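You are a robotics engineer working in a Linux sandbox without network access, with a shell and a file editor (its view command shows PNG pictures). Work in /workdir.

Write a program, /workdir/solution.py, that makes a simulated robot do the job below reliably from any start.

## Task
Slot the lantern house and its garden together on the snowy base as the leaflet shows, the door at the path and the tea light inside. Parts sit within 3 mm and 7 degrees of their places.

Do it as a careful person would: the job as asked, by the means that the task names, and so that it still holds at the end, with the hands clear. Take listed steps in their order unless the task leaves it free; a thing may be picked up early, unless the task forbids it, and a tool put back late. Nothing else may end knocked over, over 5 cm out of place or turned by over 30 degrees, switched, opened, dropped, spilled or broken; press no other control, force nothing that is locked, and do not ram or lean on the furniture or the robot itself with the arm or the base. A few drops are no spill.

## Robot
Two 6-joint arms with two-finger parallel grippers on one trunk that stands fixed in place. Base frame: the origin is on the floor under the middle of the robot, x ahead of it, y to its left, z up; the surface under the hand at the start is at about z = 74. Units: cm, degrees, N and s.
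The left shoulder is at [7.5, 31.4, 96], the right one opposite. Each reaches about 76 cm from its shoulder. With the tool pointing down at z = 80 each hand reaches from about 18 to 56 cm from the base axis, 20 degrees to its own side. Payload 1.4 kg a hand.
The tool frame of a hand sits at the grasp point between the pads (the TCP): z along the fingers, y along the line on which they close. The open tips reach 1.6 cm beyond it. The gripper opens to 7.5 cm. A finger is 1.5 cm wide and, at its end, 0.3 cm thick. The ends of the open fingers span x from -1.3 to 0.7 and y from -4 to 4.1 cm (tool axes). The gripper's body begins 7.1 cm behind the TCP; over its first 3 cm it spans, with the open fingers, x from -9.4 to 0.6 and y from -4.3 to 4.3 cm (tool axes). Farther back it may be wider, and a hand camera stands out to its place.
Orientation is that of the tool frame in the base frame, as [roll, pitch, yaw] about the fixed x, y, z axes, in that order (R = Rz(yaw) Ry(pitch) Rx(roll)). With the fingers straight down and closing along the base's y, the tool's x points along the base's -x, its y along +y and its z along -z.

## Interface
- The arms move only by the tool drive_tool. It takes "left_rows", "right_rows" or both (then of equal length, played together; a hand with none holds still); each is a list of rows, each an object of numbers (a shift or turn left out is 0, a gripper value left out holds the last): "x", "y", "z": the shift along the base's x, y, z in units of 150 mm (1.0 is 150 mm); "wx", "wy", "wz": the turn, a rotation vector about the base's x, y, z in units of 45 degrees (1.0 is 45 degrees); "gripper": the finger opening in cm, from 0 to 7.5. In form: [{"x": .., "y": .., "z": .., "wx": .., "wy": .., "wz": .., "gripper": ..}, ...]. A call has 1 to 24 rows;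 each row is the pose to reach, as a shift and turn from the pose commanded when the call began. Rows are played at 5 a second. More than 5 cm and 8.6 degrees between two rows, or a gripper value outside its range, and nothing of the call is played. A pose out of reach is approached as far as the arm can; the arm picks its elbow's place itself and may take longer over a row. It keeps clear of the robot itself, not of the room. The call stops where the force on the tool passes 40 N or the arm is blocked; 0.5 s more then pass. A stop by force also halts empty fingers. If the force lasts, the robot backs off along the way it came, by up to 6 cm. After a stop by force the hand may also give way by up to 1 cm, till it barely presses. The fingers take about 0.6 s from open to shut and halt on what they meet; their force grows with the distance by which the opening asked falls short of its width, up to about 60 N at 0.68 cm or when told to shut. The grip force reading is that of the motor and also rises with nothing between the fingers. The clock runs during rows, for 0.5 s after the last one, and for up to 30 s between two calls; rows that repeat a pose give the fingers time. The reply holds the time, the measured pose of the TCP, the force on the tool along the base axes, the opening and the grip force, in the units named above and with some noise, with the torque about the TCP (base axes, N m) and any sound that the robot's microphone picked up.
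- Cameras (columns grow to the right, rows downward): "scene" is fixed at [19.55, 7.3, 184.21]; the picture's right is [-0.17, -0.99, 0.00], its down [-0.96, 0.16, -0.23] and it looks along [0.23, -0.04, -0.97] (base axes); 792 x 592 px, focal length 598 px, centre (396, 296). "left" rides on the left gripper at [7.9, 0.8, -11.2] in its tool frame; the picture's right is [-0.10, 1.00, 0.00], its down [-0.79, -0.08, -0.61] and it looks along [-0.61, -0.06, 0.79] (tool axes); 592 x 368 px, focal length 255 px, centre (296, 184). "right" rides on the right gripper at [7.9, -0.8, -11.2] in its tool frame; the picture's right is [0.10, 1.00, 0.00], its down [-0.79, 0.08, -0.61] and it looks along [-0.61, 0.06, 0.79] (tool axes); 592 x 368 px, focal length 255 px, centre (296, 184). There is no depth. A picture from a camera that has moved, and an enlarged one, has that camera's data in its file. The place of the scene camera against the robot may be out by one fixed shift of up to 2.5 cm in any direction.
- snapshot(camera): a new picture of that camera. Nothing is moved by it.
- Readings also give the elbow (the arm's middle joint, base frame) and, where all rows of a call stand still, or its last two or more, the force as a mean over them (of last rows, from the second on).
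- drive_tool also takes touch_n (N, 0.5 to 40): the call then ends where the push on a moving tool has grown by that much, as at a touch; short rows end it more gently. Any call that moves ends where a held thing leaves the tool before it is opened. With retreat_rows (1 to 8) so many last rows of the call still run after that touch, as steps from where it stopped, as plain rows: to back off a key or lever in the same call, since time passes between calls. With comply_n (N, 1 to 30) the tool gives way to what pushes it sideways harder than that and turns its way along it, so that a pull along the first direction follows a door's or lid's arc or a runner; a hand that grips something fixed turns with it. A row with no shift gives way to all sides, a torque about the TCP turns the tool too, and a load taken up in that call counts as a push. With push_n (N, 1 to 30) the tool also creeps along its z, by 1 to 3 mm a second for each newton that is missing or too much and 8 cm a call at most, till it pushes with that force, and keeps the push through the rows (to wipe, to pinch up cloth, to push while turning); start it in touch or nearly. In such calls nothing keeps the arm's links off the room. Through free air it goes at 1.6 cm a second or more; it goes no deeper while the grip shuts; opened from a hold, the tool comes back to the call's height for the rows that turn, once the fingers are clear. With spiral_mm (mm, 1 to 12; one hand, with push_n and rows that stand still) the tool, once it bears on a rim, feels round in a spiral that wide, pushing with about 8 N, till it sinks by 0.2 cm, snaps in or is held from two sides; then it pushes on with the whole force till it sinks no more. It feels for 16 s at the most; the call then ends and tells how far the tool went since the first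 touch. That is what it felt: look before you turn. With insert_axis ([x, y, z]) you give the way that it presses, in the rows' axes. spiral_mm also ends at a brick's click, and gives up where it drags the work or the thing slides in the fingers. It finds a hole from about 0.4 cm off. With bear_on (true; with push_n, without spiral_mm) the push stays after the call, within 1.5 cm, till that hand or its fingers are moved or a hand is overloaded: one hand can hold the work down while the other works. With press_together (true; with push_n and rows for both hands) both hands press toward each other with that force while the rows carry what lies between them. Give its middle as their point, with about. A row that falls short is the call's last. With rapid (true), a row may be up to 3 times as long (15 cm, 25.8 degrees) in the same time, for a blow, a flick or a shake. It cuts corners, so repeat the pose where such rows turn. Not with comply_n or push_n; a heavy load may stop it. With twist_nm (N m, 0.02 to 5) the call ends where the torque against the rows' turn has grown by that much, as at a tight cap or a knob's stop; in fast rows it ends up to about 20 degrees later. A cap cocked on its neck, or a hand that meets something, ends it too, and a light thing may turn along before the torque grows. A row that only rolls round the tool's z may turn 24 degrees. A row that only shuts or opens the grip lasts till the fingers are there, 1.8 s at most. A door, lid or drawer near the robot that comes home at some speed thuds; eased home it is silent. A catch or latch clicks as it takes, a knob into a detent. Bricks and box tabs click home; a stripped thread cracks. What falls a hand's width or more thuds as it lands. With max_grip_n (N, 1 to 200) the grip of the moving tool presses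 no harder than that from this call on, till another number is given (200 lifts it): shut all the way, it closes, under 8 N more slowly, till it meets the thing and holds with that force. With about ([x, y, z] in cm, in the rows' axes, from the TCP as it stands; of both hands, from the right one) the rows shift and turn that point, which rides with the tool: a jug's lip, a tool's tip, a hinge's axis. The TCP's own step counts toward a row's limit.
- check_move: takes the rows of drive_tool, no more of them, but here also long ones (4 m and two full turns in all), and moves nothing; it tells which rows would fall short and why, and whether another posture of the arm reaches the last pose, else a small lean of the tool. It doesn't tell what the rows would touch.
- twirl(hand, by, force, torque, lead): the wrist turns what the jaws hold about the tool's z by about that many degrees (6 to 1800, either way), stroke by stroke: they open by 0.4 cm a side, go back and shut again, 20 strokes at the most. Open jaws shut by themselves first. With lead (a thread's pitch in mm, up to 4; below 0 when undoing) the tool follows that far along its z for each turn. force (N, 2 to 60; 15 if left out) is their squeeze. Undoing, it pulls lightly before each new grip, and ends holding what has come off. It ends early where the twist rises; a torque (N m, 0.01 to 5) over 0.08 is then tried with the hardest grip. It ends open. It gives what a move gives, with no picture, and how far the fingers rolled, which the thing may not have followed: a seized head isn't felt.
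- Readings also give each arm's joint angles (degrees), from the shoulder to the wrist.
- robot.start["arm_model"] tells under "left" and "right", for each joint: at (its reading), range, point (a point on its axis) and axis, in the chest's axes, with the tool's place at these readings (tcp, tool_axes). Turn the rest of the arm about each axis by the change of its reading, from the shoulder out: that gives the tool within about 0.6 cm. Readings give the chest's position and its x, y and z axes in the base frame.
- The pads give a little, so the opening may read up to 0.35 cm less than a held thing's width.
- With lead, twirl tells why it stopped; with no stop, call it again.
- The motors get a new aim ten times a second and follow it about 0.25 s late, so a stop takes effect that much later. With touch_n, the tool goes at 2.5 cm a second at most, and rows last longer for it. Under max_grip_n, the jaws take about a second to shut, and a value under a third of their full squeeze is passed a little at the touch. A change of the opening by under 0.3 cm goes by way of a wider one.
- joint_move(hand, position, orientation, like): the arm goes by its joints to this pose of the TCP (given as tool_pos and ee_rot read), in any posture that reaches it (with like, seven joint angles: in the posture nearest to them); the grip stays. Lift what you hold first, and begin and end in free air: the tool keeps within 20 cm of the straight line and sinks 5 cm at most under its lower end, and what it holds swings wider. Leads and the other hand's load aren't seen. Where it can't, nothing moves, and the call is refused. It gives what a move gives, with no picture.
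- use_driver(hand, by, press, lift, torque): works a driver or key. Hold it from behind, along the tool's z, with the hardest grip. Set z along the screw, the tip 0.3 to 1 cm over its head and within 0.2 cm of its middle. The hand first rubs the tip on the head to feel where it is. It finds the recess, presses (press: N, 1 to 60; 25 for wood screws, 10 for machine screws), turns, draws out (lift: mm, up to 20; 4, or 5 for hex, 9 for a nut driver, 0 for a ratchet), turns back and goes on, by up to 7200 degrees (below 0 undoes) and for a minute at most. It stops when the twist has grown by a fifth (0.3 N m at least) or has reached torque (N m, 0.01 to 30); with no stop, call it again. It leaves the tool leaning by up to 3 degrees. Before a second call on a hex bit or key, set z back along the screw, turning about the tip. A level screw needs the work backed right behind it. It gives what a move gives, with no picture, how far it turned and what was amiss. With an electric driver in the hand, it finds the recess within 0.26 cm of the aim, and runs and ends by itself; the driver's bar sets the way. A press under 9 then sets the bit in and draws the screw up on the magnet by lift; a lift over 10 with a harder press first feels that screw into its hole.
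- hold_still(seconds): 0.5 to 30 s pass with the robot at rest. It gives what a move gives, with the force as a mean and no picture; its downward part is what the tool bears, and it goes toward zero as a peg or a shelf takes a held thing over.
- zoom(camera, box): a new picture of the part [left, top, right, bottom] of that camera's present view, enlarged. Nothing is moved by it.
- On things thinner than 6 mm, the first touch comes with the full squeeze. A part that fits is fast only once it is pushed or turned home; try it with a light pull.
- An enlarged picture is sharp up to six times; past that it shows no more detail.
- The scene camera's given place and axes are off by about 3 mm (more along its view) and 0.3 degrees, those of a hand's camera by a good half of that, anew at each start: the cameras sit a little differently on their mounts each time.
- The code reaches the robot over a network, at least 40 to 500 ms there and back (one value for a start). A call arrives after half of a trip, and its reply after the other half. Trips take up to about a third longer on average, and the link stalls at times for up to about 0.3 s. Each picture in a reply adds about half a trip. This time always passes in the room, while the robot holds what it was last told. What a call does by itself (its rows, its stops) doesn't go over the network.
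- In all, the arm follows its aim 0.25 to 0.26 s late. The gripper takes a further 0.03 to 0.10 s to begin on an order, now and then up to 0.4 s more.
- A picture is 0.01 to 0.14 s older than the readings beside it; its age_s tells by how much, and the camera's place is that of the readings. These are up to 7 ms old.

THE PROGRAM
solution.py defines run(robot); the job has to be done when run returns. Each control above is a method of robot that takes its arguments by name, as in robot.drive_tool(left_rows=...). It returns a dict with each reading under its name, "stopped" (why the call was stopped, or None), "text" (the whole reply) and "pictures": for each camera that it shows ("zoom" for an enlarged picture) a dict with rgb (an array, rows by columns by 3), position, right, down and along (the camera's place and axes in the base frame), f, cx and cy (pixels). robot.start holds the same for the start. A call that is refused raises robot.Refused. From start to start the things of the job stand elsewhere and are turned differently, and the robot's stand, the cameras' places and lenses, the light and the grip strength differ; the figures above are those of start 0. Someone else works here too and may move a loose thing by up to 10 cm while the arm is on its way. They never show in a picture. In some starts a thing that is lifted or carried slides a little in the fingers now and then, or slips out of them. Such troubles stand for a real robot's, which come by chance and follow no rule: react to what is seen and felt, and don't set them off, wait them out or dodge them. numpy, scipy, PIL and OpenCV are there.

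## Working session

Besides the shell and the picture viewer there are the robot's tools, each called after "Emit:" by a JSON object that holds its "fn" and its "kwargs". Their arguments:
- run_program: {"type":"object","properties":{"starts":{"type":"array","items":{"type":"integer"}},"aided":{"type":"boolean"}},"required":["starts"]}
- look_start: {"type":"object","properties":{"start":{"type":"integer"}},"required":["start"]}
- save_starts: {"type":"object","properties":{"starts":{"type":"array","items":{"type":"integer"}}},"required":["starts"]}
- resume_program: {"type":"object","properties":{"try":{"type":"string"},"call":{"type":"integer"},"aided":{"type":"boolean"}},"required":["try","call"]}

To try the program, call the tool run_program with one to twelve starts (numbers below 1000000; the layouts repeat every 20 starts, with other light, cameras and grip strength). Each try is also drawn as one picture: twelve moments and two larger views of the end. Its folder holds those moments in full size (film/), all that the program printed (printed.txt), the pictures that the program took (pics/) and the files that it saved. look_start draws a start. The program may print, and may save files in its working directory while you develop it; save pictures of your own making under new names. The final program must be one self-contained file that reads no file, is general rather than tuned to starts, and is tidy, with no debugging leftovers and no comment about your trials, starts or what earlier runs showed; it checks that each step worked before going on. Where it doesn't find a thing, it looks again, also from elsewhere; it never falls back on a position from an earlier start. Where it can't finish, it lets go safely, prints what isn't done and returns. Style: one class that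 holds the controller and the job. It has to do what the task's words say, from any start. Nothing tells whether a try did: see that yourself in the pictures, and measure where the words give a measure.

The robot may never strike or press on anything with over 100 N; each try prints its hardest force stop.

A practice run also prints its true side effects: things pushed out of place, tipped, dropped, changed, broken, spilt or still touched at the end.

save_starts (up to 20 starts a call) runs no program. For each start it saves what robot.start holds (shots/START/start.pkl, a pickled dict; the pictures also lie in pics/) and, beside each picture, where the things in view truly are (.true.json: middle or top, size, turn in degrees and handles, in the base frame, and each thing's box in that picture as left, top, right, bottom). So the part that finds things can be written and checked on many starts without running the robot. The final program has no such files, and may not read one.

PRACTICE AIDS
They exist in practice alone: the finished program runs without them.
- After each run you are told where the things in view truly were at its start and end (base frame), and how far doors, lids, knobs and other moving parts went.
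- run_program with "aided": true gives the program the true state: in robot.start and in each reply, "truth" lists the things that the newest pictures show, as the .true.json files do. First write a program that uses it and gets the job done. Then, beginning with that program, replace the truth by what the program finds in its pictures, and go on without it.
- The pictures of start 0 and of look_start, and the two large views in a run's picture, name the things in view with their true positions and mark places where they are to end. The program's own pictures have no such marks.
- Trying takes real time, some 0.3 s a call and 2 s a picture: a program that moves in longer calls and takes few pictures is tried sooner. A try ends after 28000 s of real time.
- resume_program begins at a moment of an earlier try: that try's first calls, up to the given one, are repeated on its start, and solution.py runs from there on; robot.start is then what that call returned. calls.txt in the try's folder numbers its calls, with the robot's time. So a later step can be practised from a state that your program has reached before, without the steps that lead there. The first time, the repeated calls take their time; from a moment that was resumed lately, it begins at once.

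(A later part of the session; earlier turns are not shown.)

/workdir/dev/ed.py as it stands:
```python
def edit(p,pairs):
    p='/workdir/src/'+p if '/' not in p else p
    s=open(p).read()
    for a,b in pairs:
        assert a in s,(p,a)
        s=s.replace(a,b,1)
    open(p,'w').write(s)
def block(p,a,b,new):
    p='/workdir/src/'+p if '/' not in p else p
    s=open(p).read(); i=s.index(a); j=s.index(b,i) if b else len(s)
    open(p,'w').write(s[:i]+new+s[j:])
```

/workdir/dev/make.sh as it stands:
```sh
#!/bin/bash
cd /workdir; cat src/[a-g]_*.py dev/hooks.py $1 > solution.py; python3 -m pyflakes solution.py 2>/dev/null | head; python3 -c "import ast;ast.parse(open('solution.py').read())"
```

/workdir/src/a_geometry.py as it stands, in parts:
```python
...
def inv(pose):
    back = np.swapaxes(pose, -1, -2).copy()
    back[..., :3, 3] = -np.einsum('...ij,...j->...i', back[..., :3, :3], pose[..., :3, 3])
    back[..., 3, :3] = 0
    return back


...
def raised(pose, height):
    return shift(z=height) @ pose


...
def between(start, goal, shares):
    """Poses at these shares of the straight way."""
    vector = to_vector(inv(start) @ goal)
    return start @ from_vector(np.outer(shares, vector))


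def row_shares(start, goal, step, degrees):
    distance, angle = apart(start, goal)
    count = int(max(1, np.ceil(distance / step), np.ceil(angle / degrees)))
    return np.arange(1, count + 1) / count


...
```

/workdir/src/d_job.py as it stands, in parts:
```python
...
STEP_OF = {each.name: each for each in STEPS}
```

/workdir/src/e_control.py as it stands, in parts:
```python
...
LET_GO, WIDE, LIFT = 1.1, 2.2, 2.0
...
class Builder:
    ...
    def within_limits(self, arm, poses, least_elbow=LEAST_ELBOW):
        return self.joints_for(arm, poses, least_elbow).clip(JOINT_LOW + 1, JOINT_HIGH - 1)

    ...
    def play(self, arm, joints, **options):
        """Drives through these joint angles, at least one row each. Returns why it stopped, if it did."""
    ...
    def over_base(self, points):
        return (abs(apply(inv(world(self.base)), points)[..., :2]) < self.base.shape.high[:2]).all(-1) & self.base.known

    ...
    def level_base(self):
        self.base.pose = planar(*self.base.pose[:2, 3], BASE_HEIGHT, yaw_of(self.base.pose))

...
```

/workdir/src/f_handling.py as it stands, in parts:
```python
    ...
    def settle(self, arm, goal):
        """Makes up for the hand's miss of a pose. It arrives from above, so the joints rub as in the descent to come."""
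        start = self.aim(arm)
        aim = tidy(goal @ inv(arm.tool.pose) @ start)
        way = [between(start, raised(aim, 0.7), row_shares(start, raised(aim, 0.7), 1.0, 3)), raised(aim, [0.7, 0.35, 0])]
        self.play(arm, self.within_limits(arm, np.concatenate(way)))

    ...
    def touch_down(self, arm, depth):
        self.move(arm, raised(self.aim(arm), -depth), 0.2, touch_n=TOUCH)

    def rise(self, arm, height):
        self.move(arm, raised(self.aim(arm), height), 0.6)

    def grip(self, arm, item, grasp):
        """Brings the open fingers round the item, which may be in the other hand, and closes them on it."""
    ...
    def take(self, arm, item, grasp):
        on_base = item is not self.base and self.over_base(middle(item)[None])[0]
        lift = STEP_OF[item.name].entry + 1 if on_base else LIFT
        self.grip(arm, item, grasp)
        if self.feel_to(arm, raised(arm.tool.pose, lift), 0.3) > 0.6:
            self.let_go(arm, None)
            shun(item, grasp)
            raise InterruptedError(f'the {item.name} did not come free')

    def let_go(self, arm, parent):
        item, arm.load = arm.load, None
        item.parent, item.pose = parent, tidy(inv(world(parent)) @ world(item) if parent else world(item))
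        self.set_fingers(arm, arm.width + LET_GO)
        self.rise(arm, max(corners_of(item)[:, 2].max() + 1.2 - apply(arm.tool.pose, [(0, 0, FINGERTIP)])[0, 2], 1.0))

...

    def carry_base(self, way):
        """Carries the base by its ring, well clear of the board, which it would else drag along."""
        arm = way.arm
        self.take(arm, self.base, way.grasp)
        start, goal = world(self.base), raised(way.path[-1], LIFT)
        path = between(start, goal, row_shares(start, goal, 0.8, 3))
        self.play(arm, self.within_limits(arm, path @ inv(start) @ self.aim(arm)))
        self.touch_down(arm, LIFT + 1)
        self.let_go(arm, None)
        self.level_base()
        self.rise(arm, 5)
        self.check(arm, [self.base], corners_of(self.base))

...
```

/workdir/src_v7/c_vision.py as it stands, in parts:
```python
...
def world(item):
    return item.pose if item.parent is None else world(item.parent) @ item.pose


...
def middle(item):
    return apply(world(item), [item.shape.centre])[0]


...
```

Emit:
{"fn": "run_program", "kwargs": {"starts": [114,109,115,100], "aided": true}}

```text
start 114: the program ran to its end; ended at 189 s after 102 calls; force stops 0; side effects: none; picture: runs/033_start114/film.png
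truly, at the start (base frame, cm): snowy base middle [50.7, 1.9, 76.2], turned 115.0 degrees; battery tea light middle [61.0, 26.7, 76.2], turned -100.0 degrees; door wall middle [32.5, 23.5, 78.2], turned -90.0 degrees; window wall middle [38.0, 23.5, 78.2], turned -90.0 degrees; gable wall middle [35.5, -14.5, 79.5], turned 0.0 degrees; gable wall middle [35.5, -19.7, 79.5], turned 0.0 degrees; folded roof middle [60.3, -26.5, 77.9], turned -15.0 degrees; chimney middle [38.6, -32.5, 75.3], turned -162.0 degrees; tabbed tree half middle [43.5, 28.0, 78.8], turned -90.0 degrees; pointed tree half middle [33.5, -25.2, 79.0], turned 0.0 degrees; tabbed tree half middle [43.5, 19.5, 78.8], turned -90.0 degrees; pointed tree half middle [42.0, -25.2, 79.0], turned 0.0 degrees; picket fence middle [49.5, 27.5, 76.8], turned -90.0 degrees; snowman middle [49.5, 19.0, 78.1], turned -90.0 degrees; teal project board middle [44.5, 2.0, 74.9], turned -90.0 degrees
truly, at the end (base frame, cm): snowy base middle [36.2, 2.3, 76.2], turned 136.0 degrees; battery tea light middle [61.0, 26.7, 76.2], turned -100.0 degrees; door wall middle [32.5, 23.5, 78.2], turned -90.0 degrees; window wall middle [38.0, 23.5, 78.2], turned -90.0 degrees; gable wall middle [35.5, -14.5, 79.5], turned 0.0 degrees; gable wall middle [35.5, -19.7, 79.5], turned 0.0 degrees; folded roof middle [60.3, -26.6, 77.9], turned -14.0 degrees; chimney middle [38.6, -32.5, 75.3], turned -162.0 degrees; tabbed tree half middle [43.5, 28.0, 78.8], turned -90.0 degrees; pointed tree half middle [33.5, -25.2, 79.0], turned 0.0 degrees; tabbed tree half middle [43.5, 19.5, 78.8], turned -90.0 degrees; pointed tree half middle [42.0, -25.2, 79.0], turned 0.0 degrees; picket fence middle [49.5, 27.5, 76.8], turned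 -90.0 degrees; snowman middle [49.5, 19.0, 78.1], turned -90.0 degrees; teal project board middle [44.5, 2.0, 74.9], turned -90.0 degrees; lantern house leaflet middle [77.7, 6.0, 87.3], turned -97.0 degrees
left F [3.0, -4.3, -3.2] lag [-0.36  0.16  0.02] z 2.50 [('snowy', [50.2, 2.1, 76.3], 1), ('door ', [32.5, 23.5, 78.2], 0)]
left F [0.5, 0.0, -6.1] lag [-0.36  0.15 -0.19] z 3.98 [('snowy', [50.4, 2.0, 77.6], 8), ('door ', [32.5, 23.5, 78.2], 0)]
left F [1.8, 0.3, -5.9] lag [-0.32  0.1  -0.18] z 4.17 [('snowy', [50.4, 2.0, 77.8], 8), ('door ', [32.5, 23.5, 78.2], 0)]
left F [0.6, -1.4, -4.9] lag [-0.41  0.26  0.02] z 4.42 [('snowy', [36.1, 2.6, 78.2], 8), ('door ', [32.5, 23.5, 78.2], 0)]
left F [0.1, 0.8, -0.4] lag [-0.49  0.21  0.02] z 2.29 [('snowy', [36.2, 2.3, 76.2], 0), ('door ', [32.5, 23.5, 78.2], 0)]
[ -8.28   0.35   2.2   -0.    -0.   135.7 ] err [0.02 0.05 0.05] yaw 135.7/136.0 tilt 0.0/0
left out [-0.07 -0.06]; left in [-0.02 -0.01]; right out [-0.19 -0.15]; right in [-0.24 -0.19];

start 109: the program crashed; ended at 155 s after 113 calls; force stops 0; side effects: none; picture: runs/033_start109/film.png
truly, at the start (base frame, cm): snowy base middle [62.0, 10.7, 76.2], turned 91.0 degrees; battery tea light middle [64.4, 37.6, 76.6], turned 113.0 degrees; door wall middle [40.1, 29.4, 78.2], turned -86.0 degrees; window wall middle [45.6, 29.7, 78.2], turned -86.0 degrees; gable wall middle [45.4, -8.3, 79.5], turned 4.0 degrees; gable wall middle [45.8, -13.5, 79.5], turned 4.0 degrees; folded roof middle [63.8, -10.9, 78.3], turned 104.0 degrees; chimney middle [44.8, 20.5, 76.9], turned -23.0 degrees; tabbed tree half middle [50.8, 34.6, 78.8], turned -86.0 degrees; pointed tree half middle [44.1, -19.2, 79.0], turned 4.0 degrees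; tabbed tree half middle [51.3, 26.1, 78.8], turned -86.0 degrees; pointed tree half middle [52.6, -18.6, 79.0], turned 4.0 degrees; picket fence middle [56.8, 34.4, 76.8], turned -86.0 degrees; snowman middle [57.3, 26.0, 78.1], turned -86.0 degrees
truly, at the end (base frame, cm): snowy base middle [61.9, 10.7, 76.2], turned 91.0 degrees; battery tea light middle [64.4, 37.6, 76.6], turned 113.0 degrees; door wall middle [40.1, 29.4, 78.2], turned -86.0 degrees; window wall middle [45.6, 29.7, 78.2], turned -86.0 degrees; gable wall middle [45.4, -8.3, 79.5], turned 4.0 degrees; gable wall middle [45.8, -13.5, 79.5], turned 4.0 degrees; folded roof middle [63.8, -10.9, 78.3], turned 104.0 degrees; chimney middle [64.2, 30.4, 76.9], turned 4.0 degrees; tabbed tree half middle [50.8, 34.6, 78.8], turned -86.0 degrees; pointed tree half middle [44.1, -19.2, 79.0], turned 4.0 degrees; tabbed tree half middle [51.3, 26.1, 78.8], turned -86.0 degrees; pointed tree half middle [52.6, -18.6, 79.0], turned 4.0 degrees; picket fence middle [56.8, 34.4, 76.8], turned -86.0 degrees; snowman middle [57.3, 26.0, 78.1], turned -86.0 degrees; teal project board middle [53.4, 8.7, 74.9], turned -86.0 degrees; lantern house leaflet middle [86.5, 8.6, 87.3], turned -76.0 degrees
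left F [4.5, -1.1, 0.0] lag [-0.   -0.03 -0.02] z 2.25 [('snowy', [61.9, 10.7, 76.2], 0), ('door ', [40.1, 29.4, 78.2], 0)]
Traceback (most recent call last):
  File "solution.py", line 2317, in run
    if not b.base_placed: b.place_base()
                          ~~~~~~~~~~~~^^
  File "solution.py", line 2069, in place_base
    self.carry_base(way)
    ~~~~~~~~~~~~~~~^^^^^
  File "solution.py", line 2263, in g
    def g(self,*a,**k): first(self,*a,**k); return f(self,*a,**k)
                                                   ~^^^^^^^^^^^^^
  File "solution.py", line 2042, in carry_base
    self.take(arm, self.base, way.grasp)
    ~~~~~~~~~^^^^^^^^^^^^^^^^^^^^^^^^^^^
  File "solution.py", line 1974, in take
    raise InterruptedError(f'the {item.name} did not come free')
InterruptedError: the base did not come free

start 115: the program crashed; ended at 144 s after 98 calls; force stops 0; side effects: none; picture: runs/033_start115/film.png
truly, at the start (base frame, cm): snowy base middle [38.5, 7.0, 76.2], turned -90.0 degrees; battery tea light middle [51.9, 14.7, 76.6], turned 177.0 degrees; door wall middle [27.5, 28.5, 78.2], turned -90.0 degrees; window wall middle [33.0, 28.5, 78.2], turned -90.0 degrees; gable wall middle [30.5, -9.5, 79.5], turned 0.0 degrees; gable wall middle [30.5, -14.7, 79.5], turned 0.0 degrees; folded roof middle [42.5, -12.6, 78.3], turned -95.0 degrees; chimney middle [50.5, 8.7, 76.9], turned -32.0 degrees; tabbed tree half middle [38.5, 33.0, 78.8], turned -90.0 degrees; pointed tree half middle [28.5, -20.2, 79.0], turned 0.0 degrees; tabbed tree half middle [38.5, 24.5, 78.8], turned -90.0 degrees; pointed tree half middle [37.0, -20.2, 79.0], turned 0.0 degrees; picket fence middle [44.5, 32.5, 76.8], turned -90.0 degrees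; snowman middle [44.5, 24.0, 78.1], turned -90.0 degrees; teal project board middle [39.5, 7.0, 74.9], turned -90.0 degrees
truly, at the end (base frame, cm): snowy base middle [38.6, 7.0, 76.2], turned -90.0 degrees; battery tea light middle [51.9, 14.7, 76.6], turned 177.0 degrees; door wall middle [27.5, 28.5, 78.2], turned -90.0 degrees; window wall middle [33.0, 28.5, 78.2], turned -90.0 degrees; gable wall middle [30.5, -9.5, 79.5], turned 0.0 degrees; gable wall middle [30.5, -14.7, 79.5], turned 0.0 degrees; folded roof middle [36.5, -32.1, 77.5], turned 150.0 degrees; chimney middle [50.5, 8.7, 76.9], turned -32.0 degrees; tabbed tree half middle [38.5, 33.0, 78.8], turned -90.0 degrees; pointed tree half middle [28.5, -20.2, 79.0], turned 0.0 degrees; tabbed tree half middle [38.5, 24.5, 78.8], turned -90.0 degrees; pointed tree half middle [37.0, -20.2, 79.0], turned 0.0 degrees; picket fence middle [44.5, 32.5, 76.8], turned -90.0 degrees; snowman middle [44.5, 24.0, 78.1], turned -90.0 degrees; teal project board middle [39.5, 7.0, 74.9], turned -90.0 degrees; lantern house leaflet middle [69.8, 3.6, 87.3], turned -84.0 degrees
left F [0.4, -0.3, -2.5] lag [-0.06 -0.06  0.04] z 2.30 [('snowy', [38.6, 7.0, 76.3], 0), ('door ', [27.5, 28.5, 78.2], 0)]
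Traceback (most recent call last):
  File "solution.py", line 2317, in run
    if not b.base_placed: b.place_base()
                          ~~~~~~~~~~~~^^
  File "solution.py", line 2069, in place_base
    self.carry_base(way)
    ~~~~~~~~~~~~~~~^^^^^
  File "solution.py", line 2263, in g
    def g(self,*a,**k): first(self,*a,**k); return f(self,*a,**k)
                                                   ~^^^^^^^^^^^^^
  File "solution.py", line 2042, in carry_base
    self.take(arm, self.base, way.grasp)
    ~~~~~~~~~^^^^^^^^^^^^^^^^^^^^^^^^^^^
  File "solution.py", line 1974, in take
    raise InterruptedError(f'the {item.name} did not come free')
InterruptedError: the base did not come free

start 100: the program ran to its end; ended at 176 s after 95 calls; force stops 0; side effects: none; picture: runs/033_start100/film.png
truly, at the start (base frame, cm): snowy base middle [55.8, 13.0, 76.2], turned -102.0 degrees; battery tea light middle [65.5, 37.3, 76.3], turned -38.0 degrees; door wall middle [37.5, 33.5, 78.2], turned -90.0 degrees; window wall middle [43.0, 33.5, 78.2], turned -90.0 degrees; gable wall middle [40.5, -4.5, 79.5], turned 0.0 degrees; gable wall middle [40.5, -9.7, 79.5], turned 0.0 degrees; folded roof middle [37.7, -22.7, 77.9], turned 98.0 degrees; chimney middle [67.6, -13.5, 75.3], turned -64.0 degrees; tabbed tree half middle [48.5, 38.0, 78.8], turned -90.0 degrees; pointed tree half middle [38.5, -15.2, 79.0], turned 0.0 degrees; tabbed tree half middle [48.5, 29.5, 78.8], turned -90.0 degrees; pointed tree half middle [47.0, -15.2, 79.0], turned 0.0 degrees; picket fence middle [54.5, 37.5, 76.8], turned -90.0 degrees; snowman middle [54.5, 29.0, 78.1], turned -90.0 degrees
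truly, at the end (base frame, cm): snowy base middle [39.9, 9.6, 76.6], turned 136.0 degrees; battery tea light middle [65.5, 37.3, 76.3], turned -38.0 degrees; door wall middle [37.5, 33.5, 78.2], turned -90.0 degrees; window wall middle [43.0, 33.5, 78.2], turned -90.0 degrees; gable wall middle [40.5, -4.5, 79.5], turned 0.0 degrees; gable wall middle [40.5, -9.7, 79.5], turned 0.0 degrees; folded roof middle [37.7, -22.7, 77.9], turned 98.0 degrees; chimney middle [67.6, -13.5, 75.3], turned -64.0 degrees; tabbed tree half middle [48.5, 38.0, 78.8], turned -90.0 degrees; pointed tree half middle [38.5, -15.2, 79.0], turned 0.0 degrees; tabbed tree half middle [48.5, 29.5, 78.8], turned -90.0 degrees; pointed tree half middle [47.0, -15.2, 79.0], turned 0.0 degrees; picket fence middle [54.5, 37.5, 76.8], turned -90.0 degrees; snowman middle [54.5, 29.0, 78.1], turned -90.0 degrees; teal project board middle [49.5, 12.0, 74.9], turned -90.0 degrees; lantern house leaflet middle [81.6, 2.9, 87.3], turned -96.0 degrees
left F [-0.1, 0.5, -3.3] lag [-0.79 -0.04 -0.02] z 2.47 [('snowy', [55.0, 13.1, 76.3], 0), ('door ', [37.5, 33.5, 78.2], 0)]
left F [-3.5, 2.2, -4.7] lag [-1.04 -0.05 -0.28] z 4.05 [('snowy', [55.5, 13.0, 77.6], 7), ('door ', [37.5, 33.5, 78.2], 0)]
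left F [-6.2, 2.7, -4.9] lag [-1.07 -0.05 -0.25] z 4.33 [('snowy', [55.8, 13.0, 77.9], 8), ('door ', [37.5, 33.5, 78.2], 0)]
left F [1.4, -0.6, -3.9] lag [-0.9   0.5  -0.19] z 4.27 [('snowy', [39.8, 9.6, 77.9], 10), ('door ', [37.5, 33.5, 78.2], 0)]
left F [-0.9, 0.1, -0.8] lag [-0.94  0.28 -0.02] z 2.60 [('snowy', [39.9, 9.6, 76.6], 3), ('door ', [37.5, 33.5, 78.2], 0)]
[ -9.51  -2.59   2.2   -0.     0.   135.85] err [ 0.09 -0.19 -0.35] yaw 135.8/136.0 tilt 0.0/3
left out [-0.05 -0.05]; left in [-0.14 -0.12]; right out [-0.06 -0.05]; right in [-0.03 -0.02];
```

```bash
cd /workdir; cat > /tmp/e.py <<'E'
import sys; sys.path.insert(0,'/workdir')
from dev.ed import *
edit('f_handling.py',[("""        on_base = item is not self.base and self.over_base(middle(item)[None])[0]
        lift = STEP_OF[item.name].entry + 1 if on_base else LIFT
""","""        lift = STEP_OF[item.name].entry + 1 if self.over_base(middle(item)[None])[0] else LIFT
""")])
block('f_handling.py','    def carry_base','        self.let_go(arm, None)\n        self.level_base()','''    def carry_base(self, way):
        """Carries the base by its ring, well clear of the board, which it would else drag along."""
        arm = way.arm
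        self.grip(arm, self.base, way.grasp)
        start, goal = world(self.base), way.path[-1]
        hands = between(start, goal, row_shares(start, goal, 0.8, 3)) @ inv(self.base.pose)
        self.rise(arm, LIFT + 0.3)
        self.play(arm, self.within_limits(arm, raised(hands, LIFT + 0.3)))
        self.settle(arm, raised(hands[-1], LIFT / 2))
        self.touch_down(arm, LIFT)
''')
E
python3 /tmp/e.py; bash dev/make.sh dev/run_carry.py
```

```text
(no output)
```

Emit:
{"fn": "run_program", "kwargs": {"starts": [109,115,100], "aided": true}}

```text
start 109: the program ran to its end; ended at 270 s after 184 calls; force stops 0; side effects: none; picture: runs/034_start109/film.png
truly, at the start (base frame, cm): snowy base middle [62.0, 10.7, 76.2], turned 91.0 degrees; battery tea light middle [64.4, 37.6, 76.6], turned 113.0 degrees; door wall middle [40.1, 29.4, 78.2], turned -86.0 degrees; window wall middle [45.6, 29.7, 78.2], turned -86.0 degrees; gable wall middle [45.4, -8.3, 79.5], turned 4.0 degrees; gable wall middle [45.8, -13.5, 79.5], turned 4.0 degrees; folded roof middle [63.8, -10.9, 78.3], turned 104.0 degrees; chimney middle [44.8, 20.5, 76.9], turned -23.0 degrees; tabbed tree half middle [50.8, 34.6, 78.8], turned -86.0 degrees; pointed tree half middle [44.1, -19.2, 79.0], turned 4.0 degrees; tabbed tree half middle [51.3, 26.1, 78.8], turned -86.0 degrees; pointed tree half middle [52.6, -18.6, 79.0], turned 4.0 degrees; picket fence middle [56.8, 34.4, 76.8], turned -86.0 degrees; snowman middle [57.3, 26.0, 78.1], turned -86.0 degrees
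truly, at the end (base frame, cm): snowy base middle [47.3, 10.4, 76.2], turned -57.0 degrees; battery tea light middle [64.4, 37.6, 76.6], turned 113.0 degrees; door wall middle [40.1, 29.4, 78.2], turned -86.0 degrees; window wall middle [45.6, 29.7, 78.2], turned -86.0 degrees; gable wall middle [45.4, -8.3, 79.5], turned 4.0 degrees; gable wall middle [45.8, -13.5, 79.5], turned 4.0 degrees; folded roof middle [63.8, -10.9, 78.3], turned 104.0 degrees; chimney middle [64.1, 30.4, 76.9], turned 4.0 degrees; tabbed tree half middle [50.8, 34.6, 78.8], turned -86.0 degrees; pointed tree half middle [44.1, -19.2, 79.0], turned 4.0 degrees; tabbed tree half middle [51.3, 26.1, 78.8], turned -86.0 degrees; pointed tree half middle [52.6, -18.6, 79.0], turned 4.0 degrees; picket fence middle [56.8, 34.4, 76.8], turned -86.0 degrees; snowman middle [57.3, 26.0, 78.1], turned -86.0 degrees; teal project board middle [53.4, 8.7, 74.9], turned -86.0 degrees
left F [0.4, -0.3, -6.1] lag [-1.05  0.31 -1.07] z 3.11 [('snowy', [60.6, 11.1, 76.9], 3), ('door ', [40.1, 29.4, 78.2], 0)]
left F [3.8, -2.2, -6.2] lag [-1.06  0.37 -0.58] z 3.69 [('snowy', [44.1, 7.3, 77.5], 3), ('door ', [40.1, 29.4, 78.2], 0)]
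left F [-0.1, 0.3, -4.5] lag [-1.08  0.39 -0.49] z 3.34 [('snowy', [45.2, 6.8, 77.3], 0), ('door ', [40.1, 29.4, 78.2], 0)]
left F [0.1, -0.3, 0.6] lag [-1.13  0.43 -0.04] z 2.22 [('snowy', [45.2, 6.8, 76.2], 0), ('door ', [40.1, 29.4, 78.2], 0)]
left F [3.4, -1.9, -5.9] lag [-1.26  0.53 -0.34] z 4.03 [('snowy', [44.8, 7.0, 77.9], 1), ('door ', [40.1, 29.4, 78.2], 0)]
left F [-1.2, 1.0, -5.1] lag [-1.07  0.36 -0.27] z 4.13 [('snowy', [46.3, 10.7, 78.1], 4), ('door ', [40.1, 29.4, 78.2], 0)]
left F [0.7, 0.4, -4.4] lag [-1.08  0.45 -0.11] z 3.37 [('snowy', [47.3, 10.4, 77.4], 1), ('door ', [40.1, 29.4, 78.2], 0)]
left F [1.1, -1.3, 1.3] lag [-1.14  0.53  0.02] z 2.18 [('snowy', [47.3, 10.4, 76.2], 0), ('door ', [40.1, 29.4, 78.2], 0)]
[ -6.01   2.11   2.2   -0.    -0.   -60.8 ] err [-0.02  0.04  0.05] yaw -60.8/-60.5 tilt 0.0/0
left out [-0.12 -0.1 ]; left in [-0.38 -0.24]; right out [0.   0.01]; right in [-0.03 -0.03];

start 115: the program ran to its end; ended at 212 s after 131 calls; force stops 0; side effects: none; picture: runs/034_start115/film.png
truly, at the start (base frame, cm): snowy base middle [38.5, 7.0, 76.2], turned -90.0 degrees; battery tea light middle [51.9, 14.7, 76.6], turned 177.0 degrees; door wall middle [27.5, 28.5, 78.2], turned -90.0 degrees; window wall middle [33.0, 28.5, 78.2], turned -90.0 degrees; gable wall middle [30.5, -9.5, 79.5], turned 0.0 degrees; gable wall middle [30.5, -14.7, 79.5], turned 0.0 degrees; folded roof middle [42.5, -12.6, 78.3], turned -95.0 degrees; chimney middle [50.5, 8.7, 76.9], turned -32.0 degrees; tabbed tree half middle [38.5, 33.0, 78.8], turned -90.0 degrees; pointed tree half middle [28.5, -20.2, 79.0], turned 0.0 degrees; tabbed tree half middle [38.5, 24.5, 78.8], turned -90.0 degrees; pointed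 tree half middle [37.0, -20.2, 79.0], turned 0.0 degrees; picket fence middle [44.5, 32.5, 76.8], turned -90.0 degrees; snowman middle [44.5, 24.0, 78.1], turned -90.0 degrees; teal project board middle [39.5, 7.0, 74.9], turned -90.0 degrees
truly, at the end (base frame, cm): snowy base middle [37.5, 1.1, 76.2], turned -30.0 degrees; battery tea light middle [51.9, 14.7, 76.6], turned 177.0 degrees; door wall middle [27.5, 28.5, 78.2], turned -90.0 degrees; window wall middle [33.0, 28.5, 78.2], turned -90.0 degrees; gable wall middle [30.5, -9.5, 79.5], turned 0.0 degrees; gable wall middle [30.5, -14.7, 79.5], turned 0.0 degrees; folded roof middle [36.5, -32.0, 77.5], turned 180.0 degrees; chimney middle [50.5, 8.7, 76.9], turned -32.0 degrees; tabbed tree half middle [38.5, 33.0, 78.8], turned -90.0 degrees; pointed tree half middle [28.5, -20.2, 79.0], turned 0.0 degrees; tabbed tree half middle [38.5, 24.5, 78.8], turned -90.0 degrees; pointed tree half middle [37.0, -20.2, 79.0], turned 0.0 degrees; picket fence middle [44.5, 32.5, 76.8], turned -90.0 degrees; snowman middle [44.5, 24.0, 78.1], turned -90.0 degrees; lantern house leaflet middle [69.8, 3.6, 87.3], turned -84.0 degrees; teal project board middle [39.5, 7.0, 74.9], turned -90.0 degrees
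left F [-1.0, -0.1, -7.1] lag [-0.09  0.   -0.44] z 4.04 [('snowy', [38.5, 7.1, 78.0], 0), ('door ', [27.5, 28.5, 78.2], 0)]
left F [3.1, -2.8, -5.4] lag [-0.19  0.26 -0.32] z 4.14 [('snowy', [37.4, 1.5, 78.0], 1), ('door ', [27.5, 28.5, 78.2], 0)]
left F [0.1, -0.6, -4.8] lag [-0.13  0.29 -0.27] z 3.26 [('snowy', [37.6, 1.1, 77.2], 0), ('door ', [27.5, 28.5, 78.2], 0)]
left F [0.3, -0.2, 0.6] lag [-0.16  0.34  0.01] z 2.22 [('snowy', [37.5, 1.1, 76.2], 0), ('door ', [27.5, 28.5, 78.2], 0)]
[ -1.96  -5.87   2.2   -0.    -0.   -29.65] err [0.04 0.03 0.05] yaw -29.7/-30.0 tilt 0.0/0
left out [0.22 0.2 ]; left in [-0.09 -0.16]; right out [-0.09 -0.07]; right in [-0.02 -0.03];

start 100: the program ran to its end; ended at 175 s after 91 calls; force stops 0; side effects: none; picture: runs/034_start100/film.png
truly, at the start (base frame, cm): snowy base middle [55.8, 13.0, 76.2], turned -102.0 degrees; battery tea light middle [65.5, 37.3, 76.3], turned -38.0 degrees; door wall middle [37.5, 33.5, 78.2], turned -90.0 degrees; window wall middle [43.0, 33.5, 78.2], turned -90.0 degrees; gable wall middle [40.5, -4.5, 79.5], turned 0.0 degrees; gable wall middle [40.5, -9.7, 79.5], turned 0.0 degrees; folded roof middle [37.7, -22.7, 77.9], turned 98.0 degrees; chimney middle [67.6, -13.5, 75.3], turned -64.0 degrees; tabbed tree half middle [48.5, 38.0, 78.8], turned -90.0 degrees; pointed tree half middle [38.5, -15.2, 79.0], turned 0.0 degrees; tabbed tree half middle [48.5, 29.5, 78.8], turned -90.0 degrees; pointed tree half middle [47.0, -15.2, 79.0], turned 0.0 degrees; picket fence middle [54.5, 37.5, 76.8], turned -90.0 degrees; snowman middle [54.5, 29.0, 78.1], turned -90.0 degrees
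truly, at the end (base frame, cm): snowy base middle [41.4, 10.2, 76.2], turned 135.0 degrees; battery tea light middle [65.5, 37.3, 76.3], turned -38.0 degrees; door wall middle [37.5, 33.5, 78.2], turned -90.0 degrees; window wall middle [43.0, 33.5, 78.2], turned -90.0 degrees; gable wall middle [40.5, -4.5, 79.5], turned 0.0 degrees; gable wall middle [40.5, -9.7, 79.5], turned 0.0 degrees; folded roof middle [37.7, -22.7, 77.9], turned 98.0 degrees; chimney middle [67.6, -13.5, 75.3], turned -64.0 degrees; tabbed tree half middle [48.5, 38.0, 78.8], turned -90.0 degrees; pointed tree half middle [38.5, -15.2, 79.0], turned 0.0 degrees; tabbed tree half middle [48.5, 29.5, 78.8], turned -90.0 degrees; pointed tree half middle [47.0, -15.2, 79.0], turned 0.0 degrees; picket fence middle [54.5, 37.5, 76.8], turned -90.0 degrees; snowman middle [54.5, 29.0, 78.1], turned -90.0 degrees; teal project board middle [49.5, 12.0, 74.9], turned -90.0 degrees; lantern house leaflet middle [81.6, 2.9, 87.3], turned -96.0 degrees
left F [3.9, -0.8, -5.2] lag [-0.6  -0.09 -0.78] z 3.75 [('snowy', [55.3, 13.1, 77.3], 5), ('door ', [37.5, 33.5, 78.2], 0)]
left F [-1.2, -0.3, -5.2] lag [-0.6   0.48 -0.56] z 3.91 [('snowy', [40.6, 10.6, 77.6], 8), ('door ', [37.5, 33.5, 78.2], 0)]
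left F [-2.3, 0.1, -3.1] lag [-0.71  0.57 -0.46] z 3.32 [('snowy', [41.1, 10.2, 77.2], 5), ('door ', [37.5, 33.5, 78.2], 0)]
left F [-1.3, 0.3, 1.5] lag [-0.63  0.43 -0.02] z 2.13 [('snowy', [41.4, 10.2, 76.3], 0), ('door ', [37.5, 33.5, 78.2], 0)]
[ -8.09  -1.79   2.2   -0.     0.   135.32] err [0.01 0.01 0.05] yaw 135.3/135.0 tilt 0.0/0
left out [-0.27 -0.22]; left in [-0.06 -0.04]; right out [ 0.01 -0.01]; right in [-0.03 -0.01];
```

```bash
cd /workdir; sed -i 's/LIFT + 0.3/LIFT + 0.7/' src/f_handling.py; bash dev/make.sh; ls runs/034_start100 | grep -v '^l[0-9]'; df -h . | tail -1
```

```text
calls.txt
film
film.png
log.txt
pics
printed.txt
solution.py
/dev/vda        252G  6.4G   75G   8% /
```

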